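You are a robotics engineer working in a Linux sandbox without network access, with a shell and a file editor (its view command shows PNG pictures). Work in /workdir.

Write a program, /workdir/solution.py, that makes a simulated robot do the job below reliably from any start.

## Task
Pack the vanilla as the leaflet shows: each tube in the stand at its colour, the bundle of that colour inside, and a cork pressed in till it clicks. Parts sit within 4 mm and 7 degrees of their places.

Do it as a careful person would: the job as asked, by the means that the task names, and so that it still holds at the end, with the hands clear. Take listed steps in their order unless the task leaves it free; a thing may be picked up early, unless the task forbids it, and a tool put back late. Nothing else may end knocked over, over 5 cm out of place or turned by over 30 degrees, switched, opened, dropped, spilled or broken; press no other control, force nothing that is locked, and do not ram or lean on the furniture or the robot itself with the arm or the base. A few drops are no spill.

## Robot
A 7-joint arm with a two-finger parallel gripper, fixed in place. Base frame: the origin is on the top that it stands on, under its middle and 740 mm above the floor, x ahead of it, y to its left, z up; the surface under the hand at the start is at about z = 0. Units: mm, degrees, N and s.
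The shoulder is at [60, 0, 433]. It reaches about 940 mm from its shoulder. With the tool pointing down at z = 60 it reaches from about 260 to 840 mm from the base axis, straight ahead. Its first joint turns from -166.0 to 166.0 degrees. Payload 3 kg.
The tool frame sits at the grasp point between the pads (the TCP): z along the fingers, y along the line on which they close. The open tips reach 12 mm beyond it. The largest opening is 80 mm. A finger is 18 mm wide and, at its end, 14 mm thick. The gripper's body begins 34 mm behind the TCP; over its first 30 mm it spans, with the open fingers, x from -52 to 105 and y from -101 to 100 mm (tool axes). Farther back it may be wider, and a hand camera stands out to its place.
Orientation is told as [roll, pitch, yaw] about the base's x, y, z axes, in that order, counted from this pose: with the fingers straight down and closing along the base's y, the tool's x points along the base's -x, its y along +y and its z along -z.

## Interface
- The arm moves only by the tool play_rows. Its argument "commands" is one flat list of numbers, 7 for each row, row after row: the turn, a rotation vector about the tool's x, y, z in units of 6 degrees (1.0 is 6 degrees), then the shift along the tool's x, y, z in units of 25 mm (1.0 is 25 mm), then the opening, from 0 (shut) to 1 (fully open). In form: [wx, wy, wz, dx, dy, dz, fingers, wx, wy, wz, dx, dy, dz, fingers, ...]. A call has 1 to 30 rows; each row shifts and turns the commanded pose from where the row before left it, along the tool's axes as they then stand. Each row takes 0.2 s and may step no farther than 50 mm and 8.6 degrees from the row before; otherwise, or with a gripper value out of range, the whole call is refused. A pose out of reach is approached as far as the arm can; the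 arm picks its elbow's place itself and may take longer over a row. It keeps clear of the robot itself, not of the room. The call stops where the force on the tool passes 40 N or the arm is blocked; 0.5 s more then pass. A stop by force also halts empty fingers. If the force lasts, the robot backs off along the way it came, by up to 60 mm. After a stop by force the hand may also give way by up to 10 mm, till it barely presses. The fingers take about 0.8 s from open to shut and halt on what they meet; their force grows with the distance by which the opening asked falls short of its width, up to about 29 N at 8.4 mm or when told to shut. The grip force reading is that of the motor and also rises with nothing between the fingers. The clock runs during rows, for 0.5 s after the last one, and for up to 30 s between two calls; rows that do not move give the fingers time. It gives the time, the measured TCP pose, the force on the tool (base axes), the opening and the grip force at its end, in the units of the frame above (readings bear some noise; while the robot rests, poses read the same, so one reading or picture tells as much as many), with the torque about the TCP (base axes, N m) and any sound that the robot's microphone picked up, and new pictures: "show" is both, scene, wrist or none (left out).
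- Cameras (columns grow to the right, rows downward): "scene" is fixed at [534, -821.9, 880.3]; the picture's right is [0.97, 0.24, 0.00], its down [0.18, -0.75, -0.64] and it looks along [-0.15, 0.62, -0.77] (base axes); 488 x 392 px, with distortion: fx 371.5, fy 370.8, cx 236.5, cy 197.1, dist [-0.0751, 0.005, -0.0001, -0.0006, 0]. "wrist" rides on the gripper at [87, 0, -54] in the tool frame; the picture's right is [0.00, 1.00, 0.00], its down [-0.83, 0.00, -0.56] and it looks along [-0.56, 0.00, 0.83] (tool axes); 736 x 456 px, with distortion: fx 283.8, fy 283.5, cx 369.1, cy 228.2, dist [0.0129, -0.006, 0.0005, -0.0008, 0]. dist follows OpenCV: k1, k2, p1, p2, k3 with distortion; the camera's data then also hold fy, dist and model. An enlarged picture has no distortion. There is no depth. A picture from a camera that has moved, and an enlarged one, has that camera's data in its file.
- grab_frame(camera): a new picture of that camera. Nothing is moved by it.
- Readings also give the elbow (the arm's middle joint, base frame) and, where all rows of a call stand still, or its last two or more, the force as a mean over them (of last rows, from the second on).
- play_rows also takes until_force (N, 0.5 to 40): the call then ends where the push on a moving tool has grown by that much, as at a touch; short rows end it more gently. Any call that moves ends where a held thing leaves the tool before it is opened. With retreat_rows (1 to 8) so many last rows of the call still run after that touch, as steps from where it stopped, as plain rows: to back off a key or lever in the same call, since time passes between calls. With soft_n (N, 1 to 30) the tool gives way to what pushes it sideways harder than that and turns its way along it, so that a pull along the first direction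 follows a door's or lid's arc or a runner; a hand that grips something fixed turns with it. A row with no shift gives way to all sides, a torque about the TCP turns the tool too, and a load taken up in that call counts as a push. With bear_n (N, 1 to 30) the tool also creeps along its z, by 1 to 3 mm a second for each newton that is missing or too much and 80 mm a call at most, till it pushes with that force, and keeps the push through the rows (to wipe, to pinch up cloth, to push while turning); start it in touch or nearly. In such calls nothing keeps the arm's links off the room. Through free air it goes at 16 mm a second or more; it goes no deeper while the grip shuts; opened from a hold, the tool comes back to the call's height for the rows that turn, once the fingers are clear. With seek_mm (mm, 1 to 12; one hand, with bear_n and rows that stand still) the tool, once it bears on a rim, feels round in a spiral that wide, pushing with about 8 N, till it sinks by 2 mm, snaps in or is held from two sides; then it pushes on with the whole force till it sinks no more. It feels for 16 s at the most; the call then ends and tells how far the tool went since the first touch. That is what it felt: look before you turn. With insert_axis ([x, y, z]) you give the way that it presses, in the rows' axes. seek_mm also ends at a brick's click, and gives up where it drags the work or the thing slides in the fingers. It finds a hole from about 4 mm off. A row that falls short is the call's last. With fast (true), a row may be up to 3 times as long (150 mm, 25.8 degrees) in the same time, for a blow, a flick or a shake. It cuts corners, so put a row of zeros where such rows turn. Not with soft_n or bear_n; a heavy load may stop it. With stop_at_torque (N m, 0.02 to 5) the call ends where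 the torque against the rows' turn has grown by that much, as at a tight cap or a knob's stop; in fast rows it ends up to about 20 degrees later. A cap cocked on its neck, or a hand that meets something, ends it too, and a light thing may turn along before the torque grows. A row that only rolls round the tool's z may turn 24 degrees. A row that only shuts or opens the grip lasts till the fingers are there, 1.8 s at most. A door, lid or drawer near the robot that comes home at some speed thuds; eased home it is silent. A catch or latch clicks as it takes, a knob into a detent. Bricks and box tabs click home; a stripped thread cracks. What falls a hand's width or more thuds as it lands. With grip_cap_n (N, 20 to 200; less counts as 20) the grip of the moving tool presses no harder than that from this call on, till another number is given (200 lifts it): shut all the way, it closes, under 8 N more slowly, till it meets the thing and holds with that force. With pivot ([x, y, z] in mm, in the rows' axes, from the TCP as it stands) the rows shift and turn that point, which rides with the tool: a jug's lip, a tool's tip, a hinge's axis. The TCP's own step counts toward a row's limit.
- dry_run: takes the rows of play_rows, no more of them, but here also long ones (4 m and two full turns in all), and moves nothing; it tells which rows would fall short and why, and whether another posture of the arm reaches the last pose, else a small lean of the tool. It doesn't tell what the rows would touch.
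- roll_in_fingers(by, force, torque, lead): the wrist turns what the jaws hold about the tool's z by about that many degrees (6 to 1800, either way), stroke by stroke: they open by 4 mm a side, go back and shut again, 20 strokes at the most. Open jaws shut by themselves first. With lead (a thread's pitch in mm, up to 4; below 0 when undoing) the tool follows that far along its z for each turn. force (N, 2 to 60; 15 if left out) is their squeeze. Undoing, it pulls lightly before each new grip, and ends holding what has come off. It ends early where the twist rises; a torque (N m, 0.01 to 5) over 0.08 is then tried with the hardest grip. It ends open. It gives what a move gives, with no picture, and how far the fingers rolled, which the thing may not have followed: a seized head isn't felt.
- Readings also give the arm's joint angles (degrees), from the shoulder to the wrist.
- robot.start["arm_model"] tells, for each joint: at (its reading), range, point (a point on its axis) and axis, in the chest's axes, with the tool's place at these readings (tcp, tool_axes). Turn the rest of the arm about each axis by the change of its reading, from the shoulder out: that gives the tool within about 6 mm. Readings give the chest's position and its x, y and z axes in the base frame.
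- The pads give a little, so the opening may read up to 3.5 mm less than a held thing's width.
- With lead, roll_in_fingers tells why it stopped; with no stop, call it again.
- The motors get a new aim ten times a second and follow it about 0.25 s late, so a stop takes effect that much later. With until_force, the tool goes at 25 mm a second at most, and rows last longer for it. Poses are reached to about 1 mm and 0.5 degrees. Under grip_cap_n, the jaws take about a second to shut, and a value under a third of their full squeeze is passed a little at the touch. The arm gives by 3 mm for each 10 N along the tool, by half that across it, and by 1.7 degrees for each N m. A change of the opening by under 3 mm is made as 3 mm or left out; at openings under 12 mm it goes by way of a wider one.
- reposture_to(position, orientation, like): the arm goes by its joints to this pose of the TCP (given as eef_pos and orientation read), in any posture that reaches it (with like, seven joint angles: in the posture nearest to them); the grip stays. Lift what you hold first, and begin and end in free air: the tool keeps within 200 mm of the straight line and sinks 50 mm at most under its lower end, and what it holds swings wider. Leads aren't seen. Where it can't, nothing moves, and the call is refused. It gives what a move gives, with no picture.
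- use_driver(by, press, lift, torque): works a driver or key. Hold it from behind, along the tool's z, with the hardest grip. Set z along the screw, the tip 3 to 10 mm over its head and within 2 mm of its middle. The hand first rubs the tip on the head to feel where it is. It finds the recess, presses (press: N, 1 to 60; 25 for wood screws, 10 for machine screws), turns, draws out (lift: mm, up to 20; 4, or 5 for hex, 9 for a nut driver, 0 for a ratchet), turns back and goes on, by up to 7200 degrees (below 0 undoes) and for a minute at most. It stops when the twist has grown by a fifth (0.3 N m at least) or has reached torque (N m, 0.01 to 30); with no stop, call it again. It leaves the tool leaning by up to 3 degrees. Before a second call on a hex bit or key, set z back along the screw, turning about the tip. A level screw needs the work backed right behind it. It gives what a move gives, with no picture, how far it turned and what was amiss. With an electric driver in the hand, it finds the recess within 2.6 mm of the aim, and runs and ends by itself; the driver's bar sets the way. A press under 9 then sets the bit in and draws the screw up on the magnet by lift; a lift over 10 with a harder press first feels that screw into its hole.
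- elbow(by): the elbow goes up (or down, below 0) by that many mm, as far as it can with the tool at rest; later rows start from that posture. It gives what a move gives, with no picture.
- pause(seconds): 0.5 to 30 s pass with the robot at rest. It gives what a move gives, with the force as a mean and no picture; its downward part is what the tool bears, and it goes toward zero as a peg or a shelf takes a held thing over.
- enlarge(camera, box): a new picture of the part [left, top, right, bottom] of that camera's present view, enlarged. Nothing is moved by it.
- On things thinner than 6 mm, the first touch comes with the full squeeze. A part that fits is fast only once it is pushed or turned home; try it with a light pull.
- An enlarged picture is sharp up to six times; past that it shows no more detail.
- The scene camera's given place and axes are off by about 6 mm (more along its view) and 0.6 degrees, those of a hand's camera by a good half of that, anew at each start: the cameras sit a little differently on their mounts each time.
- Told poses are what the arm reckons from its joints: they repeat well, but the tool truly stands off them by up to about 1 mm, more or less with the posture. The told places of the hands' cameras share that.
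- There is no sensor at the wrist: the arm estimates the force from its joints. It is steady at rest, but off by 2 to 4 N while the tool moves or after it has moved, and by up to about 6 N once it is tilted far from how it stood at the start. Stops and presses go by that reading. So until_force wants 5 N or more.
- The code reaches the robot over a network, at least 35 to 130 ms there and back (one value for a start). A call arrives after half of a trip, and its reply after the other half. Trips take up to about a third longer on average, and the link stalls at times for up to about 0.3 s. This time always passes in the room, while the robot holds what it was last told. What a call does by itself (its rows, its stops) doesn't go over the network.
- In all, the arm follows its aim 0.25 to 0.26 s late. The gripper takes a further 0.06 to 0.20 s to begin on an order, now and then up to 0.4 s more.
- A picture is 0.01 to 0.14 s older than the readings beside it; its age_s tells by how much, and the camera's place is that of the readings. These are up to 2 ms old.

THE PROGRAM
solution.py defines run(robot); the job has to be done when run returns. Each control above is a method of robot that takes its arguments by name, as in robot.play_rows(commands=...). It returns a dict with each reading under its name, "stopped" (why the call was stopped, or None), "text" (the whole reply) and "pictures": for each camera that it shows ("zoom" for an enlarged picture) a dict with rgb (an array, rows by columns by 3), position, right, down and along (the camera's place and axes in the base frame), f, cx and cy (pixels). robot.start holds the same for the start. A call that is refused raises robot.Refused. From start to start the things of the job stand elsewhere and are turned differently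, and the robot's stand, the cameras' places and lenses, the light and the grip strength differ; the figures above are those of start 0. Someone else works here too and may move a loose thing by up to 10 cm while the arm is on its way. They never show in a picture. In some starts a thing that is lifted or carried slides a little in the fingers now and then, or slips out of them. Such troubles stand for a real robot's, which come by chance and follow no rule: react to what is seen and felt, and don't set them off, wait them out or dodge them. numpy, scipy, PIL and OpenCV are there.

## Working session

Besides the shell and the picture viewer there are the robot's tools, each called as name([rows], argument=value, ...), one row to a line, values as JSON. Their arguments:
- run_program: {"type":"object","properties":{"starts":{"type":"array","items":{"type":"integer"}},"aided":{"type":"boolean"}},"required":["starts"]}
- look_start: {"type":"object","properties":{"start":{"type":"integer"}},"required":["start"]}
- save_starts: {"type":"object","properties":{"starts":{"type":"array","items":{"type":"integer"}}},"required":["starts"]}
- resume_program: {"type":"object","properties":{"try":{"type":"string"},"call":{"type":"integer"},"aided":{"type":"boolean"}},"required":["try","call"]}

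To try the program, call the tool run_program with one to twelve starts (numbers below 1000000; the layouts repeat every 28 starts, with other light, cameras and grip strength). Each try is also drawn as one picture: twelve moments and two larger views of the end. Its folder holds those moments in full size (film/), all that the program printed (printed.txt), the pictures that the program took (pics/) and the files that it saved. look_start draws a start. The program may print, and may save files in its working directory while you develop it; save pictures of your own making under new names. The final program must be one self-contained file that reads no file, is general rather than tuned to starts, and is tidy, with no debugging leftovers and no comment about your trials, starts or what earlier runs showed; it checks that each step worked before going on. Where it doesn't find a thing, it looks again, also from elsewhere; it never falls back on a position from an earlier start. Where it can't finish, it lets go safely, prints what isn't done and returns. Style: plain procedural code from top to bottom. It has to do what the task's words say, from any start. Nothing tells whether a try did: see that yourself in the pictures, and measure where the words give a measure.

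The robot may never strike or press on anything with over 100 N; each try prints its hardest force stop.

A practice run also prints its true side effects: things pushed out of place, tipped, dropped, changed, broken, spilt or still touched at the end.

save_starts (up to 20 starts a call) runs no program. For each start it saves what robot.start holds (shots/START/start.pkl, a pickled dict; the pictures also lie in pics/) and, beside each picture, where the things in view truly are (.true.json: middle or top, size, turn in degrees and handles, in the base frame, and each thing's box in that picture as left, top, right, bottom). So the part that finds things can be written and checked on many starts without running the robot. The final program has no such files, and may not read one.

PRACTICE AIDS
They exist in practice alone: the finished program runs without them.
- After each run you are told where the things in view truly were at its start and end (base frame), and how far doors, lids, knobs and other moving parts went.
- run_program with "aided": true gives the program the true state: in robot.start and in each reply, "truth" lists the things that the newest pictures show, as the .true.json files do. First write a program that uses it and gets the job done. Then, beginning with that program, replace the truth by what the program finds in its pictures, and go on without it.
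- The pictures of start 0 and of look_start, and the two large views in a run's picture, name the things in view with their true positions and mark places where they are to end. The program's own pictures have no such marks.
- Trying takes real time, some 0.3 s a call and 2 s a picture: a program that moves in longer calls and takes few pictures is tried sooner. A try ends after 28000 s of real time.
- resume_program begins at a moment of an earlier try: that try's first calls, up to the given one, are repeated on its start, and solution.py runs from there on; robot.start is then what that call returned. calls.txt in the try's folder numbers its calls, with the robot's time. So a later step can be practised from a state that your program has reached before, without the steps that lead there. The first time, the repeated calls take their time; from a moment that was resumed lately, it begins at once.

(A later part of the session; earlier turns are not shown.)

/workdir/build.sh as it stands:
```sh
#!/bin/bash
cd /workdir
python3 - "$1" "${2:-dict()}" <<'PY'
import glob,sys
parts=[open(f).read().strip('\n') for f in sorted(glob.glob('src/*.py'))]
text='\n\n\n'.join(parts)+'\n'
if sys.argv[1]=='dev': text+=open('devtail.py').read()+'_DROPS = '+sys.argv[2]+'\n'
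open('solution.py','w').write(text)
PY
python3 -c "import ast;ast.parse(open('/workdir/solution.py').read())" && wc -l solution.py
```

```bash
cd /workdir && cat src/40_move* src/50_look*
```

```text
BODIES = {  # each round thing's extent along its axis, and its radius
    "tube": (0, TUBE_LENGTH, 15), "bundle": (-BUNDLE_LENGTH / 2, BUNDLE_LENGTH / 2, 9.5), "cork": (0, CORK_HEIGHT, 17),
    "mug": (0, 97, 78), "orange": (0, 72, 40)}
FIXTURES = [  # the table, the robot's plate with its foot and post, and the robot's trunk
    solid(frame([0, 0, -50]), [3000, 3000, 50]), solid(frame([-30, 45, 85]), [180, 165, 15]),
    solid(frame([0, 0, 35]), [0, 0, 35], 100), solid(frame([-160, 170, 700]), [0, 0, 600], 32),
    solid(frame([20, 0, 130]), [40, 25, 30], 72), solid(frame([60, 0, 215]), [0, 0, 115], 66),
    solid(frame([60, 0, 415]), [0, 0, 85], 105)]


def furniture(job):
    """The fixtures, the leaflet with its prop, the wall behind it and the stand, as solids."""
    sheet = job.leaflet.pose
    return FIXTURES + [
        solid(sheet @ frame(axes=LEAFLET_LEAN) @ frame([0, 149, -26]), [213, 151, 30]),
        solid(sheet @ frame([0, 165, 133]), [213, 32, 133]), solid(sheet @ frame([0, 300, 600]), [2000, 100, 800]),
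        solid(shifted(job.stand.pose, STAND_TOP / 2 * UP), [135, 38, STAND_TOP / 2])]


def body(kind, pose):
    low, high, radius = BODIES[kind]
    return solid(pose @ frame([0, 0, (low + high) / 2]), [0, 0, (high - low) / 2], radius)


def obstacles(job, but=None):
    """All that is known to stand about, as solids."""
    solids = furniture(job)
    for thing in job.things:
        if thing.bed is not None:
            solids += [solid(thing.bed @ frame([0, 0, 3]), [60, 30, 4])]
            solids += [solid(thing.bed @ frame([x, 0, 7]), [7, 34, 7]) for x in (-TIE, TIE)]
        if thing.pose is not None and not thing.held and thing is not but:
            solids.append(body(thing.kind, thing.pose))
    return solids


def filling(kind, pose):
    """Balls that fill a round thing at this pose."""
    low, high, radius = BODIES[kind]
    return balls(apply(pose, np.linspace(low + 0.7 * radius, high - 0.7 * radius, 12)[:, None] * UP), radius + 1)


def load_shape(job):
    """Balls, in the tool's axes, that fill what the hand holds."""
    return np.vstack([np.zeros((0, 4))] + [filling(thing.kind, np.linalg.inv(thing.grip)) for thing in job.things if thing.held])


def note(job, reply):
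    """Takes over the readings of a reply and tells whether the move ran to its end."""
    axes = Rotation.from_euler("xyz", reply["orientation"], degrees=True).as_matrix() @ DOWN_AXES
    job.tool, job.q = frame(reply["eef_pos"], axes), np.radians(reply["joint angles"])
    job.width, job.thrust = reply["gripper_width"], reply["contact_force"][2]
    job.heard += str(reply.get("heard", ""))
    for thing in job.things:
        if thing.held:
            thing.pose = job.tool @ np.linalg.inv(thing.grip)
            if job.opening == 0 and job.width < 6:
                lose(thing)
                raise RuntimeError(f"the {thing.name} slipped out of the fingers")
    return not reply.get("stopped")


def lose(thing):
    """Forgets where a thing is, but not where to begin looking for it."""
    thing.last, thing.pose, thing.held, thing.placed = thing.pose[:3, 3], None, False, False


def play(job, rows, **options):
    rows = np.column_stack([rows, np.full(len(rows), job.opening / 80)])
    return all(note(job, job.robot.play_rows(commands=rows[first:first + 30].ravel().tolist(), **options))
               for first in range(0, len(rows), 30))


def set_fingers(job, opening):
    job.opening = opening
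    play(job, np.zeros((1, 6)))


def glide(job, goal, step=15.0, **options):
    """Moves the tool straight to the goal, by at most the step in each row; tells whether it got there."""
    twist, way = rotation_vector(job.tool[:3, :3].T @ goal[:3, :3]), goal[:3, 3] - job.tool[:3, 3]
    count = int(max(norm(way) / step, np.degrees(norm(twist)) / 4)) + 1
    axes = job.tool[:3, :3] @ Rotation.from_rotvec(np.outer(np.arange(count) / count, twist)).as_matrix()
    rows = np.column_stack([np.tile(np.degrees(twist) / 6, (count, 1)), way @ axes / 25]) / count
    return play(job, np.vstack([rows, np.zeros(6)]), **options)


def swing(job, goal, stretch=0.9):
    """Moves the arm by its joints to a posture, in stretches short enough to be accepted and gone straight."""
    for q in np.linspace(job.q, goal, int(np.abs(goal - job.q).max() / stretch) + 2)[1:]:
        tool = tool_at(q)
        try:
            reply = job.robot.reposture_to(position=tool[:3, 3].tolist(), like=np.degrees(q).tolist(),
                                           orientation=roll_pitch_yaw(tool[:3, :3] @ DOWN_AXES).tolist())
        except job.robot.Refused as refusal:
            if stretch < 0.15:
                raise RuntimeError(f"a move was refused: {refusal}") from refusal
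            swing(job, q, stretch / 3)
            continue
        if not note(job, reply):
            raise RuntimeError(f"a move was stopped: {reply['stopped']}")


def travel(job, goal):
    """Takes the arm to a posture, round all that stands about; tells whether there was a free way."""
    way = joint_path(job.q, goal, hand_shape(job.width, load_shape(job)), obstacles(job), job.chance)
    for posture in way:
        swing(job, posture)
    return bool(way) and play(job, np.zeros((1, 6)))


def travel_to_best(job, costs, entries):
    """Takes the arm to a posture of low cost to which there is a free way, and returns its index; None if there is none."""
    for k in np.argsort(costs)[:7:2]:
        if np.isfinite(costs[k]) and travel(job, entries[k]):
            return k
    return None
CAMERA = np.array([87.0, 0.0, -54.0])
QUARTERS = ([0, 0, 376, 233], [360, 0, 736, 233], [0, 223, 376, 456], [360, 223, 736, 456])
SURVEY_BEARINGS = (55, 0, -55, -90, -28, 28, 90)
SEATS = {"tube": HOLE_FLOOR, "bundle": HOLE_FLOOR + 6 + BUNDLE_LENGTH / 2, "cork": HOLE_FLOOR + TUBE_LENGTH - 12}
PROOF = {"cork": (17, 0.5)}
HUES = dict(zip(COLOURS, ([1, 0, 0], [0, -1, 0], [-0.7, -0.7, 0], [-0.6, 0.8, 0])))


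def new_thing(kind, slot=None):
    colour = None if kind == "cork" else slot
    return SimpleNamespace(kind=kind, colour=colour, name=f"{colour} {kind}" if colour else kind, slot=slot,
                           pose=None, last=None, grain=np.inf, evidence=0, shown=None, cameras=[], misses=[],
                           bed=None, grip=None, held=False, placed=False)


def seat(job, thing):
    """The pose in which a thing is to end."""
    return job.stand.pose @ frame([HOLES[thing.slot], 0, SEATS[thing.kind]])


def spot_of(thing, pose):
    return apply(pose, [key_point(thing)])[0]


def in_sight(job, view, thing, spot):
    """Whether such a thing at this spot would be over this table and show well in the view."""
    x, y, _ = apply(np.linalg.inv(job.leaflet.pose), [spot])[0]
    sight = view.pose[:3, 3] - spot
    framed = (np.abs(pixels(view, spot) - view.centre) < view.centre).all() and grain(view, spot) < 2.4
    screens = [body(other.kind, other.pose) for other in job.things
               if other.placed or thing.kind == "cork" and other.colour and other.pose is not None]
    return (norm(spot[:2]) < 1080 and abs(x) < 720 and y > -650 and framed and sight[2] > 0.42 * norm(sight)
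            and clearance(np.linspace(spot, spot + sight, 80), 0.0, furniture(job) + screens) > 0)


def snap(job):
    picture = job.robot.grab_frame(camera="wrist")["pictures"]["wrist"]
    return less_fingers(view_of(picture, job.cast, job.mount), job.tool, job.width)


def track_stand(job, view):
    """Brings the stand's pose up to date and tells whether the view shows it well."""
    stand = job.stand
    evidence, _, pose = settle(stand, stand.pose, [view])
    if evidence < 120:
        near = sightings(stand, [view], [], lambda spot: norm(spot - spot_of(stand, stand.pose)) < 200)
        evidence, _, pose = near[0] if near else (0, 0, None)
    if evidence < 120:
        return False
    sight = view.pose[:3, 3] - pose[:3, 3]
    if norm(sight) ** 2 / sight[2] < 480 or apart(pose, stand.pose) > 6:
        stand.pose = pose
    for thing in job.things:
        if thing.placed:
            thing.pose = seat(job, thing)
    return True


def take_sighting(thing, evidence, pose, view):
    """Sets a thing's pose from a sighting, unless a closer look has already shown it on that line of sight.

    One view leaves it open how a toppled cork lies, so the view before is used as well."""
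    spot = spot_of(thing, pose)
    if thing.pose is not None:
        offset = norm(pixels(view, spot) - pixels(view, spot_of(thing, thing.pose))) * grain(view, spot)
        if offset < 10 and grain(view, spot) > 1.3 * thing.grain:
            return
        if thing.kind == "bundle" and pose[:3, 2] @ thing.pose[:3, 2] < 0:
            pose = pose @ frame(axes=DOWN_AXES)
        if thing.shown and offset < 20 and min(pose[2, 2], thing.pose[2, 2]) < 0.97:
            both = sightings(thing, [thing.shown, view], [], lambda other: norm(other - spot) < 40)
            pose = both[0][2] if both else pose
        pose = aligned(thing.pose, pose)
    thing.pose, thing.grain, thing.evidence = pose, grain(view, spot), evidence
    if thing.kind == "cork":
        thing.shown = cut_out(view, spot)
    if thing.kind == "bundle":
        bed = frame([*pose[:2, 3], 0], turn(2, np.arctan2(pose[1, 2], pose[0, 2])))
        thing.bed = bed if 17 < pose[2, 3] < 28 and abs(pose[2, 2]) < 0.08 else None


def best_sightings(job, alike, view):
    """Where the view shows things of one sort, as (evidence, pose); less proof is needed where one is known to be."""
    hidden, enough = [job.stand] + [thing for thing in job.things if thing.placed], PROOF.get(alike[0].kind, (13, 0.4))
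    anywhere = sightings(alike[0], [view], hidden, lambda spot: in_sight(job, view, alike[0], spot))
    found = [(evidence, pose) for evidence, contrast, pose in anywhere if evidence > enough[0] and contrast > enough[1]]
    for thing in [thing for thing in alike if thing.pose is not None]:
        spot = spot_of(thing, thing.pose)
        if thing.kind == "cork" and thing.pose[2, 2] < 0.97:
            found += [(evidence, pose) for evidence, _, pose in anywhere if evidence > 8 and norm(spot_of(thing, pose) - spot) < 20]
        if np.isfinite(thing.grain) and 0.1 < grain(view, spot) < 1:
            evidence, _, pose = settle(thing, thing.pose, [view])
            contrast, seen = match(thing, pose[None], view, plain=0.5)
            if contrast[0] > 0.45 and seen[0] > 40 and apart(pose, thing.pose) < 8:
                found.append((max(evidence, 10) * 1.1, pose))
    best = []
    for evidence, pose in sorted(found, key=lambda sighting: -sighting[0]):
        if all(norm(spot_of(alike[0], pose) - spot_of(alike[0], other)) > 28 for _, other in best):
            best.append((evidence, pose))
    return best[:len(alike) + 1]


def mismatch(job, view, thing, evidence, pose):
    """How unlikely it is that a sighting is of this thing; endless if the thing is better known to be far from it."""
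    if thing.pose is None:
        return 30 - evidence / 100
    spot = spot_of(thing, thing.pose)
    distance = norm(spot_of(thing, pose) - spot)
    if distance < 25:
        return distance / 10 - evidence / 10
    if thing.kind == "cork" and not (distance < 130 and in_sight(job, view, thing, spot)):
        return np.inf
    return distance / 10 + 40 + thing.evidence - evidence if evidence > thing.evidence * (0.5 if distance < 130 else 1) else np.inf


def notice(job, view):
    """Brings the poses of the loose things up to date, and returns those that the view shows."""
    track_stand(job, view)
    loose, seen = [thing for thing in job.things if not (thing.held or thing.placed)], []
    for name in sorted({thing.name for thing in loose}):
        alike = [thing for thing in loose if thing.name == name]
        found = best_sightings(job, alike, view)
        costs = np.array([[mismatch(job, view, thing, *sighting) for sighting in found] for thing in alike])
        for _ in range(min(costs.shape)):
            j, k = np.unravel_index(costs.argmin(), costs.shape)
            if np.isfinite(costs[j, k]):
                take_sighting(alike[j], *found[k], view)
                seen.append(alike[j])
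            costs[j], costs[:, k] = np.inf, np.inf
    return seen


def look(job, points, distance, slant, earlier, but=None):
    """A view of the points from about this far and this slant, or None; it joins the earlier views, and differs from them."""
    points, solids = np.array(points, float), obstacles(job)
    bearings, slants = (grid.ravel() for grid in np.meshgrid(np.radians(np.arange(0, 360, 15)), np.radians([-12, 0, 14])))
    axes = turn(2, bearings) @ turn(1, -np.radians(slant - 26) - slants) @ DOWN_AXES
    eyes = points.mean(0) - distance * axes @ turn(1, np.radians(-26)) @ UP
    costs, entries = rate_poses(frame(eyes - axes @ CAMERA, axes), hand_shape(job.width, load_shape(job)), solids, job.q)
    lines = points[:, None] + np.linspace(0.06, 0.9, 24)[:, None] * (eyes[:, None, None] - points[:, None])
    costs += 6 * (clearance(lines, 0.0, obstacles(job, but)) < 4).mean(1) + 3 * np.abs(slants) + job.chance.uniform(0, 0.2, len(costs))
    for camera in earlier[-3:]:
        costs += 1.5 * (1 + axes[:, :, 1] @ camera[:3, 0]) ** 2
    if travel_to_best(job, costs, entries) is None:
        return None
    view = snap(job)
    earlier.append(view.pose)
    return view


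def stand_marks(job):
    return apply(job.stand.pose, [[x, -28, STAND_TOP + 2] for x in HOLES.values()])


def most_evident(found, middle, reach):
    """The pose of the best sighting within reach of a point; None if none is beyond doubt."""
    sure = [sighting for sighting in found if sighting[0] > 180 and norm(sighting[2][:3, 3] - middle) < reach]
    return max(sure, key=lambda sighting: sighting[0])[2] if sure else None


def survey(job):
    """Looks over the table from high up for the stand and the leaflet, and returns the pictures.

    The finger pads in them tell how far the camera sits from its told place."""
    glide(job, shifted(job.tool, max(1, 450 - job.tool[2, 3]) * UP), 35)
    side, shots, shifts, stands, leaflets = 1 if job.tool[1, 3] > 0 else -1, [], [], [], []
    for bearing in SURVEY_BEARINGS:
        swing(job, np.radians([side * bearing, -25, 0, 117, 0, 104, 0]))
        play(job, np.zeros((2, 6)))
        tiles = [job.robot.enlarge(camera="wrist", box=box)["pictures"]["zoom"] for box in QUARTERS]
        shots.append((stitched(tiles), job.tool))
        if len(shots) < 3:
            continue
        job.cast = colour_cast([picture for picture, _ in shots])
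        for picture, tool in shots[len(shifts):]:
            view = view_of(picture, job.cast, np.eye(4))
            shifts.append(camera_shift(view, tool))
            job.mount = frame(np.median(shifts, 0))
            view.pose = view.pose @ job.mount
            stands += sightings(job.stand, [less_fingers(view, tool, job.width)], [], lambda spot: norm(spot) < 1000)
            leaflets += sightings(job.leaflet, [view], [], lambda spot: norm(spot) < 1500)
        job.stand.pose = most_evident(stands, np.zeros(3), 1000)
        job.leaflet.pose = None if job.stand.pose is None else most_evident(leaflets, job.stand.pose[:3, 3], 650)
        if job.leaflet.pose is not None:
            return shots
    raise RuntimeError("the stand and the leaflet are nowhere to be seen")


def calibrate(job, shots):
    """Finds how the wrist camera is turned on its mount from three sides of the stand, and takes stock of all the views."""
    sides, earlier = [], []
    for distance in (330, 250, 290, 330, 290, 330):
        view = look(job, apply(job.stand.pose, [[0, -15, STAND_TOP]]), distance, 26, earlier)
        before = job.stand.pose
        if view and track_stand(job, view):
            sides = sides + [view] if apart(before, job.stand.pose) < 25 else [view]
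        if len(sides) == 3:
            break
    else:
        raise RuntimeError("the stand can't be seen from close by")
    stand = job.stand
    stand.pose, change = fit(stand, stand.pose, sides, stand.pose, [20, 20, 0, 0, 0, 0.3], 8, [0.2] * 3 + [0.007] * 3)
    job.mount = job.mount @ change
    for picture, tool in shots:
        notice(job, less_fingers(view_of(picture, job.cast, job.mount), tool, job.width))
    for view in sides:
        view.pose = view.pose @ change
        notice(job, view)


def inspect(job, thing):
    """Tells whether a close look shows a loose thing about where it is thought to be; if not, it counts as lost."""
    for distance in (250, 350, 280):
        view = look(job, [spot_of(thing, thing.pose)], distance, 34, thing.cameras, thing)
        if view and any(thing is other for other in notice(job, view)) and grain(view, spot_of(thing, thing.pose)) < 1.35:
            return True
    lose(thing)
    return False


def find(job, thing):
    """Gets a close look at a loose thing, if need be by going over the table part by part; tells whether it showed."""
    if thing.pose is not None and inspect(job, thing):
        return True
    spots = apply(job.leaflet.pose, [[x, y, 0] for x in (-450, -150, 150, 450) for y in (-440, -150)] + [[-380, 80, 0], [380, 80, 0]])
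    start = job.stand.pose[:3, 3] if thing.last is None else thing.last * [1, 1, 0]
    places = [(spot, []) for spot in [start, *sorted(spots, key=lambda spot: norm(spot - start))]]
    for spot, earlier in places[:1] + 2 * places:
        view = look(job, [spot + 40 * UP], 380, 32, earlier)
        if view:
            notice(job, view)
        if thing.pose is not None and inspect(job, thing):
            return True
    return False


def measure_load(job, thing, view):
    """Finds how the held thing sits between the fingers, where it may have slid or turned; tells whether it shows."""
    base = frame(job.tool[:3, 3], thing.pose[:3, :3])
    inner = np.linalg.inv(base) @ thing.pose
    slide = 12 if thing.kind == "cork" else 45
    across, lengthwise, tilt = (grid.ravel() for grid in np.meshgrid(
        np.arange(-9, 10, 3), np.arange(-slide, slide + 1, 3), np.radians(np.arange(-45, 46, 2.5))))
    poses = base @ frame(axes=turn(1, tilt)) @ frame(np.column_stack([across, 0 * tilt, lengthwise])) @ inner
    contrast, seen = match(thing, poses, view, 1.2, 0.5)
    likely = (contrast - 0.2) * seen * np.exp(-np.abs(across) / 40 - np.abs(lengthwise) / 150 - np.abs(tilt) / 2)
    fits = [fit(thing, thing.pose, [view], base, [0.7, 1.5, 0.7, 0.01, 0.015, 0], 3)[0]]
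    fits += [fit(thing, pose, [view], frame(job.tool[:3, 3], pose[:3, :3]), [8, 1, 12, 0.01, 0.25, 0], 3)[0]
             for pose in [thing.pose, *poses[np.argsort(-likely)[:5]]]]
    contrast, seen = match(thing, np.array(fits), view, 0.4, 0.8)
    evidence = (contrast - 0.2) * seen * [1 if k == 0 else 0.88 - apart(pose, thing.pose) / 400 for k, pose in enumerate(fits)]
    if contrast[evidence.argmax()] > 0.3:
        thing.pose = fits[evidence.argmax()]
        thing.grip = np.linalg.inv(thing.pose) @ job.tool
    return contrast[evidence.argmax()] > 0.3


def shows_seated(job, thing, view):
    """Whether the view shows the thing in its place in the stand."""
    pose = seat(job, thing)
    if thing.kind != "bundle":
        _, contrast, fitted = settle(thing, pose, [view])
        return contrast > 0.3 and apart(fitted, pose) < 4
    towards = view.pose[:3, 3] - pose[:3, 3]
    front = along(pose[:3, 3], UP) @ frame(axes=turn(2, np.arctan2(towards[1], towards[0])))
    u, v = pixels(view, apply(front, [[8, y, TIE + z] for z in range(-20, 21, 2) for y in (-4, 0, 4)])).T
    hue = ndimage.map_coordinates(view.features @ HUES[thing.colour], [v, u], order=1, cval=np.nan).reshape(-1, 3).mean(1)
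    return hue[6:15].max() - max(hue[:6].min(), hue[15:].min()) > 0.08


def confirm(job, thing):
    """Looks at the stand, from more sides if need be, and tells whether the thing shows in its place."""
    earlier = []
    for distance in (310, 280, 350):
        spot = spot_of(thing, seat(job, thing)) + TIE * UP * (thing.kind == "bundle")
        view = look(job, np.vstack([stand_marks(job), spot, spot]), distance, 36, earlier, thing)
        if view:
            notice(job, view)
            if shows_seated(job, thing, view):
                return True
    return False
```

```bash
cd /workdir && cat src/60_job*; cat devtail.py
```

```text
RIM = HOLE_FLOOR + TUBE_LENGTH
BACK_OFF = 55.0
SPINS = frame(axes=turn(2, np.radians(np.arange(0, 360, 12))))
WIDTHS = {"tube": 29.5, "bundle": 18.0, "cork": 33.5}
OPENINGS = {"tube": (54, 42, 37), "bundle": (36, 28, 24), "cork": (56, 44, 40)}
GRIPS = {  # cost, the tool's lean from the thing's axis, and the TCP's place across and along that axis
    "tube": [(abs(lean) / 30, lean, 0, 128) for lean in (0, -15, -30, -42, -54)]
            + [(2 + abs(lean + 50) / 20, lean, -3, 122) for lean in (-45, -60, -75)]
            + [(3, -48, -7, 139), (4, -62, -3, 104), (5, -75, -3, 92), (6, -90, -3, 75), (7, -90, -3, 45)],
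    "bundle": [(extra + abs(lean + 45) / 20, lean, across, height) for lean in (-45, -33, -60, -75, -90)
               for extra, across, height in ((0, -8.5, 34), (2, -6, 50), (3, -6, 12))],
    "cork": [(abs(lean) / 25, lean, 0, 25) for lean in (0, 15, -15, 30, -30, 45, -45)]
            + [(1.5 + abs(lean) / 25, lean, 2 * np.sign(lean), 22) for lean in (20, -20, 35, -35, 50, -50, 65, -65)]}
LAYOVER_POSES = {  # cost and pose; a cork that is upside down comes upright by way of its rim
    "tube": [(0, RESTS["tube"][0]), (4, RESTS["tube"][1])], "bundle": [(0, RESTS["bundle"][1])],
    "cork": [(0, RESTS["cork"][0]), (3, frame([0, 0, 21], turn(1, np.radians(100)))), (18, RESTS["cork"][1])]}
SLACK = {"tube": 4.5, "cork": 7}
SPARE_GRIPS = {  # grips that serve only to bring a thing to a better place
    "tube": [(5 + abs(height - 75) / 25 + abs(abs(lean) - 80) / 40, lean, 3 * np.sign(lean), height)
             for lean in (-120, -105, -90, -75, -60, -45, 45, 60, 75, 90, 105, 120) for height in (15, 35, 55, 75, 95, 115, 135)],
    "bundle": [(4 + abs(height) / 25, lean, 8 * np.sign(lean), height)
               for lean in (-90, -70, -50, 50, 70, 90) for height in (-34, -12, 0, 22, 34)],
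    "cork": [(3 + abs(abs(lean) - 120) / 20, lean, 2 * np.sign(lean), 10) for lean in (-140, -128, -115, 115, 128, 140)]
            + [(5, lean, 2 * np.sign(lean), 19) for lean in (-105, -90, -78, 78, 90, 105)] + [(7, 180, 0, 11)]}


def destination(job, thing):
    """Where a thing goes: its pose, the height of the mouth that it enters, and how low the TCP may go."""
    return SimpleNamespace(pose=seat(job, thing), mouth=STAND_TOP if thing.kind == "tube" else RIM,
                           lowest=RIM + 19 if thing.kind == "bundle" else 0, final=True, cost=0)


def height_to_clear(thing, pose, mouth):
    """How far a thing at this pose has to rise for its underside to come level with the mouth."""
    low, high, radius = BODIES[thing.kind]
    return mouth - pose[2, 3] - min(low * pose[2, 2], high * pose[2, 2]) + radius * norm(pose[:2, 2])


def plan_taking(job, thing, pose, grip, solids):
    """The best way to get this grip on a thing at this pose, as (cost, tool pose, posture before it, opening)."""
    ends = [pose[:3, 2], -pose[:3, 2]] if thing.kind == "bundle" else [pose[:3, 2]]
    tools = (along(pose[:3, 3], ends)[:, None] @ SPINS @ grip).reshape(-1, 4, 4)
    spot, eyes = spot_of(thing, pose), apply(tools, [CAMERA - BACK_OFF * UP])
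    doubts = 3.0 * (clearance(spot + np.linspace(0.15, 0.9, 16)[:, None] * (eyes - spot), 0.0, solids) < 3)
    for miss in thing.misses:
        doubts += 2 * np.exp(-(apart(tools, miss) / 30) ** 2)
    for extra, opening in enumerate(OPENINGS[thing.kind]):
        costs, entries = rate_poses(tools, hand_shape(opening), solids, job.q, (-BACK_OFF * tools[:, :3, 2], 60 * UP))
        costs += extra ** 2 + doubts + job.chance.uniform(0, 0.1, len(costs))
        if np.isfinite(costs.min()):
            break
    return costs.min(), tools[costs.argmin()], entries[costs.argmin()], opening


def plan_putting(job, thing, goal, grip, solids):
    """The ways to bring a thing in this grip to the goal, as their costs and the postures above it."""
    tools = along(goal.pose[:3, 3], goal.pose[:3, 2]) @ SPINS @ grip
    lifts = np.maximum(0, goal.lowest - tools[:, 2, 3])
    tools = shifted(tools, lifts[:, None] * UP)
    rises = (height_to_clear(thing, goal.pose, goal.mouth) + 30 - lifts)[:, None] * UP
    costs, entries = rate_poses(tools, hand_shape(WIDTHS[thing.kind] + 12), solids, job.q, (rises, -BACK_OFF * tools[:, :3, 2]))
    costs[lifts > (np.inf if goal.final else 6)] = np.inf
    return costs, entries


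def plan_carrying(job, thing, pose, goals):
    """The best grip for taking a thing from this pose to one of the goals, with the plan for taking it; or None."""
    solids, best, plan = obstacles(job, thing), np.inf, None
    for cost, lean, across, height in sorted(GRIPS[thing.kind] + ([] if goals[0].final else SPARE_GRIPS[thing.kind])):
        grip = frame([across, 0, height], turn(1, np.radians(lean)) @ DOWN_AXES)
        if cost + 4 > best or hand_clearance(grip, HAND_BALLS, [body(thing.kind, np.eye(4))]) < -3:
            continue
        taking, tool, entry, opening = plan_taking(job, thing, pose, grip, solids)
        for goal in goals:
            total = cost + taking + goal.cost
            if total + 1 < best:
                total += plan_putting(job, thing, goal, grip, solids)[0].min()
                if total < best:
                    best, plan = total, SimpleNamespace(cost=total, grip=grip, tool=tool, entry=entry, opening=opening, goal=goal)
    return plan


def layovers(job, thing):
    """Free places on the table, well within reach, where a thing may be put down to be taken anew; the best first."""
    spots = apply(job.leaflet.pose, job.chance.uniform([-480, -480, 0], [480, -40, 0], (400, 3)))
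    room = clearance(spots[:, None] + 5 * UP, 140.0, obstacles(job)[1:])
    spots = spots[np.argsort(np.abs(norm(spots - SHOULDER * [1, 1, 0]) - 480) - 4 * room)[:7]]
    goals = []
    for (extra, rest), spot in itertools.product(LAYOVER_POSES[thing.kind], spots):
        pose = frame(spot, turn(2, job.chance.uniform(0, 2 * np.pi))) @ rest
        middle = apply(pose, [np.mean(BODIES[thing.kind][:2]) * UP])[0]
        goals.append(SimpleNamespace(pose=shifted(pose, (spot - middle) * [1, 1, 0]), mouth=15, lowest=18, final=False, cost=extra))
    return goals


def foreseen(job, thing):
    """The job as it will stand when it is this thing's turn."""
    turn_of = [other is thing for other in job.things].index(True)
    earlier = [SimpleNamespace(**{**vars(other), "pose": seat(job, other)}) for other in job.things[:turn_of]]
    return SimpleNamespace(**{**vars(job), "things": earlier + job.things[turn_of:]})


def plan_move(job, thing, aside):
    """A plan that brings a loose thing to its place, or else to a layover; or None."""
    direct = None if aside else plan_carrying(job, thing, thing.pose, [destination(job, thing)])
    return direct or plan_carrying(job, thing, thing.pose, layovers(job, thing))


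def clear_way(job, thing):
    """Moves aside the loose part that most keeps the hand from this thing; tells whether it did."""
    others = [other for other in job.things if other.slot and other.pose is not None and not other.placed and other is not thing]
    rest = [one for one in job.things if not any(one is other for other in others)]
    plan = plan_move(SimpleNamespace(**{**vars(job), "things": rest}), thing, False)
    if not (plan and others):
        return False
    tools, shape = np.array([plan.tool, tool_at(plan.entry)]), hand_shape(plan.opening)
    room = [min(*hand_clearance(tools, shape, solids), arm_clearance(plan.entry, solids))
            for solids in ([body(other.kind, other.pose)] for other in others)]
    return min(room) < CLEAR and move(job, others[np.argmin(room)], aside=True)


def crowding(job, points, solids):
    """How badly a thing that fills these points lies: near to tall things, out of good reach or near the table's edge."""
    x, y, _ = apply(np.linalg.inv(job.leaflet.pose), points).mean(0)
    astray = max(0, abs(norm(points.mean(0) - SHOULDER) - 640) - 100, abs(x) - 520, -540 - y)
    return astray / 100 + sum(min(1, (one[3] + one[4])[2] / 150) * np.exp(-3 - clearance(points[:, None], 150.0, [one]) / 50).mean()
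                              for one in solids)


def strokes(job, thing):
    """Pushes for which a thing has room, as (the point pushed, its way), the most useful first; a push at one end swings it."""
    shape, solids, rated = filling(thing.kind, thing.pose), obstacles(job, thing)[1:], []
    points, axis = shape[:, :3], thing.pose[:3, 2]
    tightest = min(0, clearance(points, shape[:, 3], solids)) - 1.5
    for end, step in itertools.product((0,) if thing.kind == "cork" else (0, 1, -1), range(24)):
        way = 55 * turn(2, np.arctan2(axis[1], axis[0]) + step * np.pi / 12)[:, 0]
        moves = way + np.outer(0.7 * end * np.linspace(-1, 1, len(points)) - 0.55 * abs(end), way - (way @ axis) * axis)
        if all(clearance(points + share * moves, shape[:, 3], solids) > tightest for share in (0.3, 0.6, 1)):
            cost = crowding(job, points + moves, solids) + job.chance.uniform(0, 0.03)
            rated.append((cost, points.mean(0) + 0.4 * end * (points[-1] - points[0]), way))
    return [stroke[1:] for stroke in sorted(rated, key=lambda stroke: stroke[0])]


def push(job, thing):
    """Pushes a thing that the hand can't grip to a better place, with the shut fingers; tells whether it did."""
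    itself, shape = [body(thing.kind, thing.pose)], hand_shape(0)
    leans = [turn(2, bearing) @ turn(1, lean) @ turn(2, -bearing) for lean in (0.3, 0.6, 0.9) for bearing in np.arange(12) * np.pi / 6]
    set_fingers(job, 0)
    for point, way in strokes(job, thing):
        heading = turn(2, np.arctan2(way[1], way[0]))
        axes = (heading @ np.array([np.eye(3)] + leans)[:, None] @ turn(2, np.arange(8) * np.pi / 4) @ DOWN_AXES).reshape(-1, 3, 3)
        behind = point - np.outer(np.arange(0, 130, 2), heading[:, 0])
        start = behind[np.argmax(clearance(behind[:, None], 0.0, itself) > 11)]
        starts = start + np.array(list(itertools.product((0, -7), (0, 5, -5), (0,)))) @ heading.T
        tools = (frame(starts[:, None], axes) @ frame(-12 * UP)).reshape(-1, 4, 4)
        level = max(0, point[2] - BODIES[thing.kind][2]) + 4
        tools = shifted(tools, np.outer(level - apply(tools, shape[len(HAND_BALLS):, :3])[..., 2].min(1), UP))
        tools = tools[hand_clearance(tools, shape, obstacles(job)) > 1]
        tools = tools[::len(tools) // 400 + 1]
        costs, entries = rate_poses(tools, shape, obstacles(job, thing), job.q, (45 * UP, way))
        best = travel_to_best(job, costs + 20 * (1 + tools[:, 2, 2]), entries)
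        if best is not None:
            glide(job, tools[best], 3, until_force=7)
            glide(job, shifted(job.tool, 1.1 * way), 3, until_force=8)
            glide(job, shifted(job.tool, 45 * UP - 0.1 * way), 8)
            thing.pose, thing.grain, thing.shown = shifted(thing.pose, 0.7 * way), np.inf, None
            return True
    return False


def take(job, thing, aside):
    """Picks a loose thing up and returns the goal that the grip suits."""
    if not find(job, thing):
        raise LookupError(f"the {thing.name} is nowhere to be seen")
    for _ in range(4):
        plan = plan_move(job, thing, aside)
        if not plan:
            if aside or not (clear_way(job, thing) or push(job, thing)):
                raise LookupError(f"the hand can't get at the {thing.name}")
            raise RuntimeError(f"the {thing.name} had to be freed first")
        held_at = np.linalg.inv(thing.pose) @ plan.tool
        thing.misses.append(plan.tool)
        set_fingers(job, plan.opening)
        if not travel(job, plan.entry):
            raise RuntimeError(f"there is no free way to the {thing.name}")
        if not any(thing is other for other in notice(job, snap(job))):
            raise RuntimeError(f"the {thing.name} isn't where it was")
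        tool = thing.pose @ held_at
        ways_in = shifted(np.tile(tool, (6, 1, 1)), np.outer(np.linspace(0, -BACK_OFF, 6), tool[:3, 2]))
        if apart(tool, plan.tool) < 12 and hand_clearance(ways_in, hand_shape(plan.opening), obstacles(job, thing)).min() > 0:
            break
    else:
        raise RuntimeError(f"the {thing.name} doesn't show in one place twice")
    thing.shown = None
    arrived = glide(job, ways_in[3], 12) and glide(job, tool, 4, until_force=8)
    if not arrived and apart(job.tool, tool) > 5:
        raise RuntimeError(f"the fingers met something on the way to the {thing.name}")
    set_fingers(job, 0)
    if abs(job.width - WIDTHS[thing.kind]) > 4:
        set_fingers(job, plan.opening)
        raise RuntimeError(f"the fingers didn't close on the {thing.name}")
    thing.held, thing.grip, thing.misses = True, plan.grip, []
    glide(job, shifted(job.tool, 60 * UP), 10)
    return plan.goal


def hover(job, thing, goal):
    """Brings the held thing over the goal, and returns the tool pose that sets it there."""
    for _ in range(4):
        if travel_to_best(job, *plan_putting(job, thing, goal, thing.grip, obstacles(job))) is None:
            raise RuntimeError(f"the {thing.name} can't be brought there as it is held")
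        grip, before, view = thing.grip, goal.pose, snap(job)
        if not measure_load(job, thing, view) and goal.final:
            raise RuntimeError(f"the {thing.name} doesn't show between the fingers")
        if goal.final and track_stand(job, view):
            goal.pose = seat(job, thing)
        if apart(grip, thing.grip) + apart(before, goal.pose) < 10:
            tool = aligned(thing.pose, goal.pose) @ thing.grip
            return shifted(tool, max(0, goal.lowest - tool[2, 3]) * UP)
    raise RuntimeError(f"the {thing.name} doesn't keep still in the fingers")


def put(job, thing, goal):
    """Lowers the held thing into its goal, and lets go once it is in."""
    tool = hover(job, thing, goal)
    depth = height_to_clear(thing, tool @ np.linalg.inv(thing.grip), goal.mouth)
    glide(job, shifted(tool, (depth + 5) * UP), 5, until_force=8)
    if goal.final and thing.kind == "bundle":
        glide(job, tool, 4, until_force=6)
        home = job.tool[2, 3] - tool[2, 3] < depth / 2
    else:
        for seeking in (False, True):
            if seeking:
                play(job, np.zeros((5, 6)), bear_n=8, seek_mm=5, insert_axis=(-UP @ job.tool[:3, :3]).tolist())
                tool = shifted(job.tool, (goal.pose[2, 3] - thing.pose[2, 3]) * UP)
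            glide(job, shifted(tool, -5 * UP * goal.final), 2, until_force=7)
            measure_load(job, thing, snap(job))
            home = "snap" in job.heard or abs(thing.pose[2, 3] - goal.pose[2, 3]) < (SLACK[thing.kind] if goal.final else 12)
            if home or not goal.final or thing.pose[2, 3] < goal.pose[2, 3]:
                break
    if not home:
        raise RuntimeError(f"the {thing.name} didn't go in")
    thing.held, thing.placed, thing.pose, thing.grain = False, goal.final, goal.pose, np.inf
    set_fingers(job, WIDTHS[thing.kind] + 12)
    glide(job, job.tool @ frame(-BACK_OFF * UP), 12)


def press(job, cork):
    """Presses a cork that sits in its tube home with the shut fingers; tells whether it clicked."""
    tools = seat(job, cork) @ SPINS @ frame((CORK_HEIGHT + 12) * UP, DOWN_AXES)
    set_fingers(job, 0)
    best = travel_to_best(job, *rate_poses(tools, hand_shape(0), obstacles(job, cork), job.q, (35 * UP,)))
    if best is None:
        raise RuntimeError("the hand can't get over the cork")
    tool = tools[best]
    glide(job, shifted(tool, -3 * UP), 2, until_force=7)
    for _ in range(16):
        if "snap" in job.heard or job.thrust > 34 or job.tool[2, 3] < tool[2, 3] - 4:
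            break
        if not play(job, [[0, 0, 0, 0, 0, 1.5 / 25], [0] * 6]):
            break
    glide(job, shifted(job.tool, 55 * UP), 12)
    return "snap" in job.heard


def recover(job):
    """Gets the hand out of a tight spot, straight up, and gives what fell the time to come to rest."""
    try:
        if job.tool[2, 3] < 260:
            glide(job, shifted(job.tool, 50 * UP), 10)
        note(job, job.robot.pause(seconds=2))
    except RuntimeError as trouble:
        print(f"While backing off: {trouble}.")


def set_aside(job, thing):
    """Puts the held thing down on a free part of the table."""
    for layover in layovers(job, thing):
        if np.isfinite(plan_putting(job, thing, layover, thing.grip, obstacles(job))[0]).any():
            return put(job, thing, layover)
    raise RuntimeError(f"there is no place to put the {thing.name} down")


def let_go(job, thing):
    """Frees the hand of what it still holds: at a free place, or else by lowering it till it rests on something."""
    for _ in range(3):
        try:
            return set_aside(job, thing)
        except RuntimeError as trouble:
            print(f"While putting down: {trouble}.")
            recover(job)
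        if not thing.held:
            return
    thing.held = False
    glide(job, shifted(job.tool, (15 - job.tool[2, 3]) * UP), 4, until_force=7)
    set_fingers(job, WIDTHS[thing.kind] + 12)
    glide(job, job.tool @ frame(-BACK_OFF * UP), 12)


def move(job, thing, aside=False):
    """Brings a loose thing to its place, or only aside, with fresh attempts after setbacks; tells whether it got there."""
    failures, goal = 0, None
    for _ in range(6 if aside else 14):
        try:
            if not thing.held:
                failures, goal, job.heard = 0, take(job, thing, aside), ""
            if failures < 3:
                put(job, thing, goal)
            else:
                set_aside(job, thing)
            if aside or thing.placed:
                return True
        except (RuntimeError, job.robot.Refused) as trouble:
            print(f"Setback: {trouble}.")
            if thing.placed:
                return True
            failures += 1
            recover(job)
        except LookupError as trouble:
            print(f"Setback: {trouble}.")
            break
    if thing.held:
        let_go(job, thing)
    return False


def lies_home(job, thing):
    """Tells whether a thing that is nowhere else to be seen is in its place after all; a cork is also felt for."""
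    thing.pose, thing.placed = seat(job, thing), True
    if not (confirm(job, thing) or thing.kind == "cork" and press(job, thing)):
        lose(thing)
    return thing.placed


def pack(job, thing):
    """Puts one thing in its place and checks it there; tells whether that is done."""
    job.heard = ""
    for _ in range(5):
        try:
            if not (thing.placed or move(job, thing) or thing.pose is None and lies_home(job, thing)):
                break
            clicked = thing.kind == "cork" and ("snap" in job.heard or press(job, thing))
            seen = confirm(job, thing)
            if clicked or seen and thing.kind != "cork":
                return True
            if not seen:
                lose(thing)
        except RuntimeError as trouble:
            print(f"Setback: {trouble}.")
            recover(job)
    return False


def make_room(job, thing):
    """Moves a thing aside, while it still can be got at, if the filled stand would hem it in."""
    goals = [destination(job, thing)]
    later = plan_carrying(foreseen(job, thing), thing, thing.pose, goals)
    if not later or later.cost > 9:
        now = plan_carrying(job, thing, thing.pose, goals)
        if now and (not later or now.cost < later.cost - 2):
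            move(job, thing, aside=True)


def run(robot):
    parts = [new_thing(kind, slot) for kind in ("tube", "bundle", "cork") for slot in COLOURS]
    job = SimpleNamespace(robot=robot, stand=new_thing("stand"), leaflet=new_thing("leaflet"), mount=np.eye(4), opening=80,
                          things=parts + [new_thing("mug"), new_thing("orange")], heard="", chance=np.random.default_rng(0))
    undone = list(range(len(parts)))
    try:
        note(job, robot.start)
        calibrate(job, survey(job))
        for thing in parts:
            if thing.pose is None:
                find(job, thing)
        for thing in parts:
            if thing.pose is not None and thing.kind != "tube":
                make_room(job, thing)
        for k, thing in enumerate(parts):
            if k - len(COLOURS) not in undone and pack(job, thing):
                undone.remove(k)
    except (RuntimeError, robot.Refused) as trouble:
        print(f"Stopping: {trouble}.")
    for k in undone:
        print(f"Not done: the {parts[k].kind} at {parts[k].slot}.")
    if not undone:
        print("All four tubes are in the stand, filled and corked.")


# ---------------- dev tail (not part of the final program)
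import time as _time, pickle as _pickle, traceback as _tb
_L = open('trace.txt', 'w')
_S = SimpleNamespace(clock=0, depth=0, truth=[], n=0, job=None, pics=0, t0=0, dropped=0)
def _say(*a):
    print(f'[{_S.clock:6.1f} c{_S.n}]', '  ' * _S.depth, *a, file=_L, flush=True)
def _r(v, d=1): return np.round(np.asarray(v, float), d).tolist()
class _Robot:
    def __init__(self, robot):
        self.r = robot; self.start = robot.start; self.Refused = robot.Refused
    def __getattr__(self, name):
        f = getattr(self.r, name)
        def g(**k):
            if _S.clock - _S.t0 > _DROPS.get('limit', 1700) or _time.process_time() > 700: raise KeyboardInterrupt('too long')
            try:
                rep = f(**k)
            except self.Refused as e:
                _say('   !refused', name, _r(np.degrees(_S.job.q), 0), '->', _r(k.get('like', 0), 0), e)
                raise
            _S.n += 1
            _S.clock = rep.get('clock', _S.clock)
            if rep.get('truth'): _S.truth = rep['truth']
            if rep.get('stopped') or rep.get('heard'):
                _say(f'   !{name}', 'stopped:', rep.get('stopped'), 'heard:', rep.get('heard'), 'F', rep.get('contact_force'), 'pos', rep.get('eef_pos'), 'w', rep.get('gripper_width'))
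            held = [t for t in _S.job.things if t.held] if _S.job else []
            if held and name in ('play_rows', 'reposture_to') and rep['gripper_width'] > 6 and _S.job.opening == 0:
                t = held[0]
                if not hasattr(t, 'drop'): t.drop = _S.rng.choice([1, 2, 2, 3, 3, 4, 5]) if _S.rng.random() < _DROPS.get(t.kind, 0) and _S.dropped < _DROPS.get('most', 2) else -1
                t.drop -= 1
                if t.drop == 0:
                    self.r.play_rows(commands=[0, 0, 0, 0, 0, 0, (rep['gripper_width'] + 14) / 80]); rep = self.r.play_rows(commands=[0.] * 7); _S.n += 2
                    _S.dropped += 1
                    _say('   !TEST DROP', t.name, rep['eef_pos']); print('drop', t.name, _r(rep['eef_pos'], 0))
            if name == 'grab_frame':
                _S.pics += 1; _S.picture = rep['pictures'][k['camera']]
            return rep
        return g
def _mid(t): return apply(t.pose, [np.mean(BODIES[t.kind][:2]) * UP])[0]
def _err(t):
    if t.pose is None: return f'{t.name}:?'
    c = [np.array(x['centre'], float) for x in _S.truth if t.kind in x['name'] and (t.colour is None or t.colour in x['name'])]
    m = _mid(t) if t.kind != 'stand' else t.pose[:3, 3] + 17 * UP
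    if not c: return f'{t.name}@{_r(m,0)}'
    e = min((m - x for x in c), key=norm)
    return f'{t.name}@{_r(m,0)}' + (f't{np.degrees(np.arccos(np.clip(t.pose[2,2],-1,1))):.0f}' if t.kind in ('cork','tube') and t.pose[2,2] < .97 else '') + (f' e{_r(e)}' if norm(e) > 2 else '')
def _dump(tag, **k):
    job = _S.job
    state = {a: b for a, b in vars(job).items() if a != 'robot'}
    _pickle.dump(dict(job=state, truth=_S.truth, **k), open(f'd_{_S.n:04d}_{tag}.pkl', 'wb'))
def _wrap(name, post=None):
    f = globals()[name]
    def g(job, *a, **k):
        _S.job = job
        who = ' '.join(x.name for x in a if hasattr(x, 'name'))
        t0 = _time.process_time()
        if post is None: _say(name, who)
        _S.depth += post is None
        try:
            out = f(job, *a, **k)
        except Exception as e:
            _S.depth -= post is None
            _say(name, who, 'RAISED', repr(e))
            raise
        _S.depth -= post is None
        if post: _say(name, who, post(job, out, *a), f'({_time.process_time() - t0:.1f}s)')
        return out
    globals()[name] = g
for _n in 'survey calibrate inspect find take put hover press recover set_aside pack confirm let_go clear_way push lies_home'.split(): _wrap(_n)
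def _snap_post(job, out):
    _dump('snap', picture=_S.picture)
    return f'tool {_r(job.tool[:3,3],0)} z {_r(job.tool[:3,2],2)}'
_wrap('snap', _snap_post)
_wrap('notice', lambda job, out, v: '; '.join(_err(t) for t in [job.stand] + out))
_wrap('measure_load', lambda job, out, t, v: f'{out} {_err(t)} grip {_r(t.grip[:3,3])} rot {_r(np.degrees(rotation_vector(t.grip[:3,:3] @ DOWN_AXES)))} axis {_r(t.pose[:3,2],3)}')
_wrap('shows_seated', lambda job, out, t, v: str(out))
_wrap('plan_move', lambda job, p, t, *a: 'None' if p is None else f'cost {p.cost:.1f} final {p.goal.final} to {_r(p.goal.pose[:3,3],0)} up {p.goal.pose[2,2]:.1f} grip {_r(p.grip[:3,3])} lean {_r(np.degrees(rotation_vector(p.grip[:3,:3] @ DOWN_AXES)))} open {p.opening} q {_r(np.degrees(p.entry),0)}')
_wrap('travel', lambda job, out, q: f'{out} qerr {np.degrees(np.abs(job.q - q).max()):.1f} tool {_r(job.tool[:3,3],0)} w {job.width}')
_wrap('glide', lambda job, out, goal, *a: f'{out} to {_r(goal[:3,3])} off {_r(job.tool[:3,3] - goal[:3,3])} push {job.thrust} w {job.width}')
_wrap('set_fingers', lambda job, out, o: f'{o} -> {job.width}')
_run = run
def _resume(robot):
    job = _S.job = SimpleNamespace(**_pickle.load(open(_DROPS['resume'], 'rb'))['job'], robot=robot)
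    for t in job.things:
        t.misses, t.drop, t.shown, t.cameras = [], -1, None, []
        if t.held: lose(t)
    note(job, robot.start); job.opening = job.width
    for t in [t for t in job.things[:12] if not t.placed][:_DROPS.get('count', 1)]: print(t.name, pack(job, t))
def _dog(*a):
    raise KeyboardInterrupt('watchdog')
def run(robot):
    try:
        import signal
        signal.signal(signal.SIGVTALRM, _dog); signal.setitimer(signal.ITIMER_VIRTUAL, 800)
    except Exception as e:
        _say('no watchdog', e)
    _S.rng = np.random.default_rng(int(sum(robot.start['eef_pos']) * 10) + int(robot.start['joint angles'][0] * 10 + 2000) + sum(int(p['rgb'].sum()) for p in robot.start['pictures'].values()))
    _S.t0 = _S.clock = robot.start['clock']
    try:
        (_resume if 'resume' in _DROPS else _run)(_Robot(robot))
    except BaseException:
        _tb.print_exc(file=_L); _L.flush()
        print('CRASH', _tb.format_exc()[-400:])
    _say('end', 'pictures', _S.pics, 'cpu', round(_time.process_time()))
    import resource; print('clock', _S.clock, 'calls', _S.n, 'pictures', _S.pics, 'MB', resource.getrusage(0).ru_maxrss // 1024)
```

```bash
cd /workdir && ./build.sh dev "dict(tube=.1,bundle=.3,cork=.25,most=3,limit=2600)"
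```

```text
1549 solution.py
```

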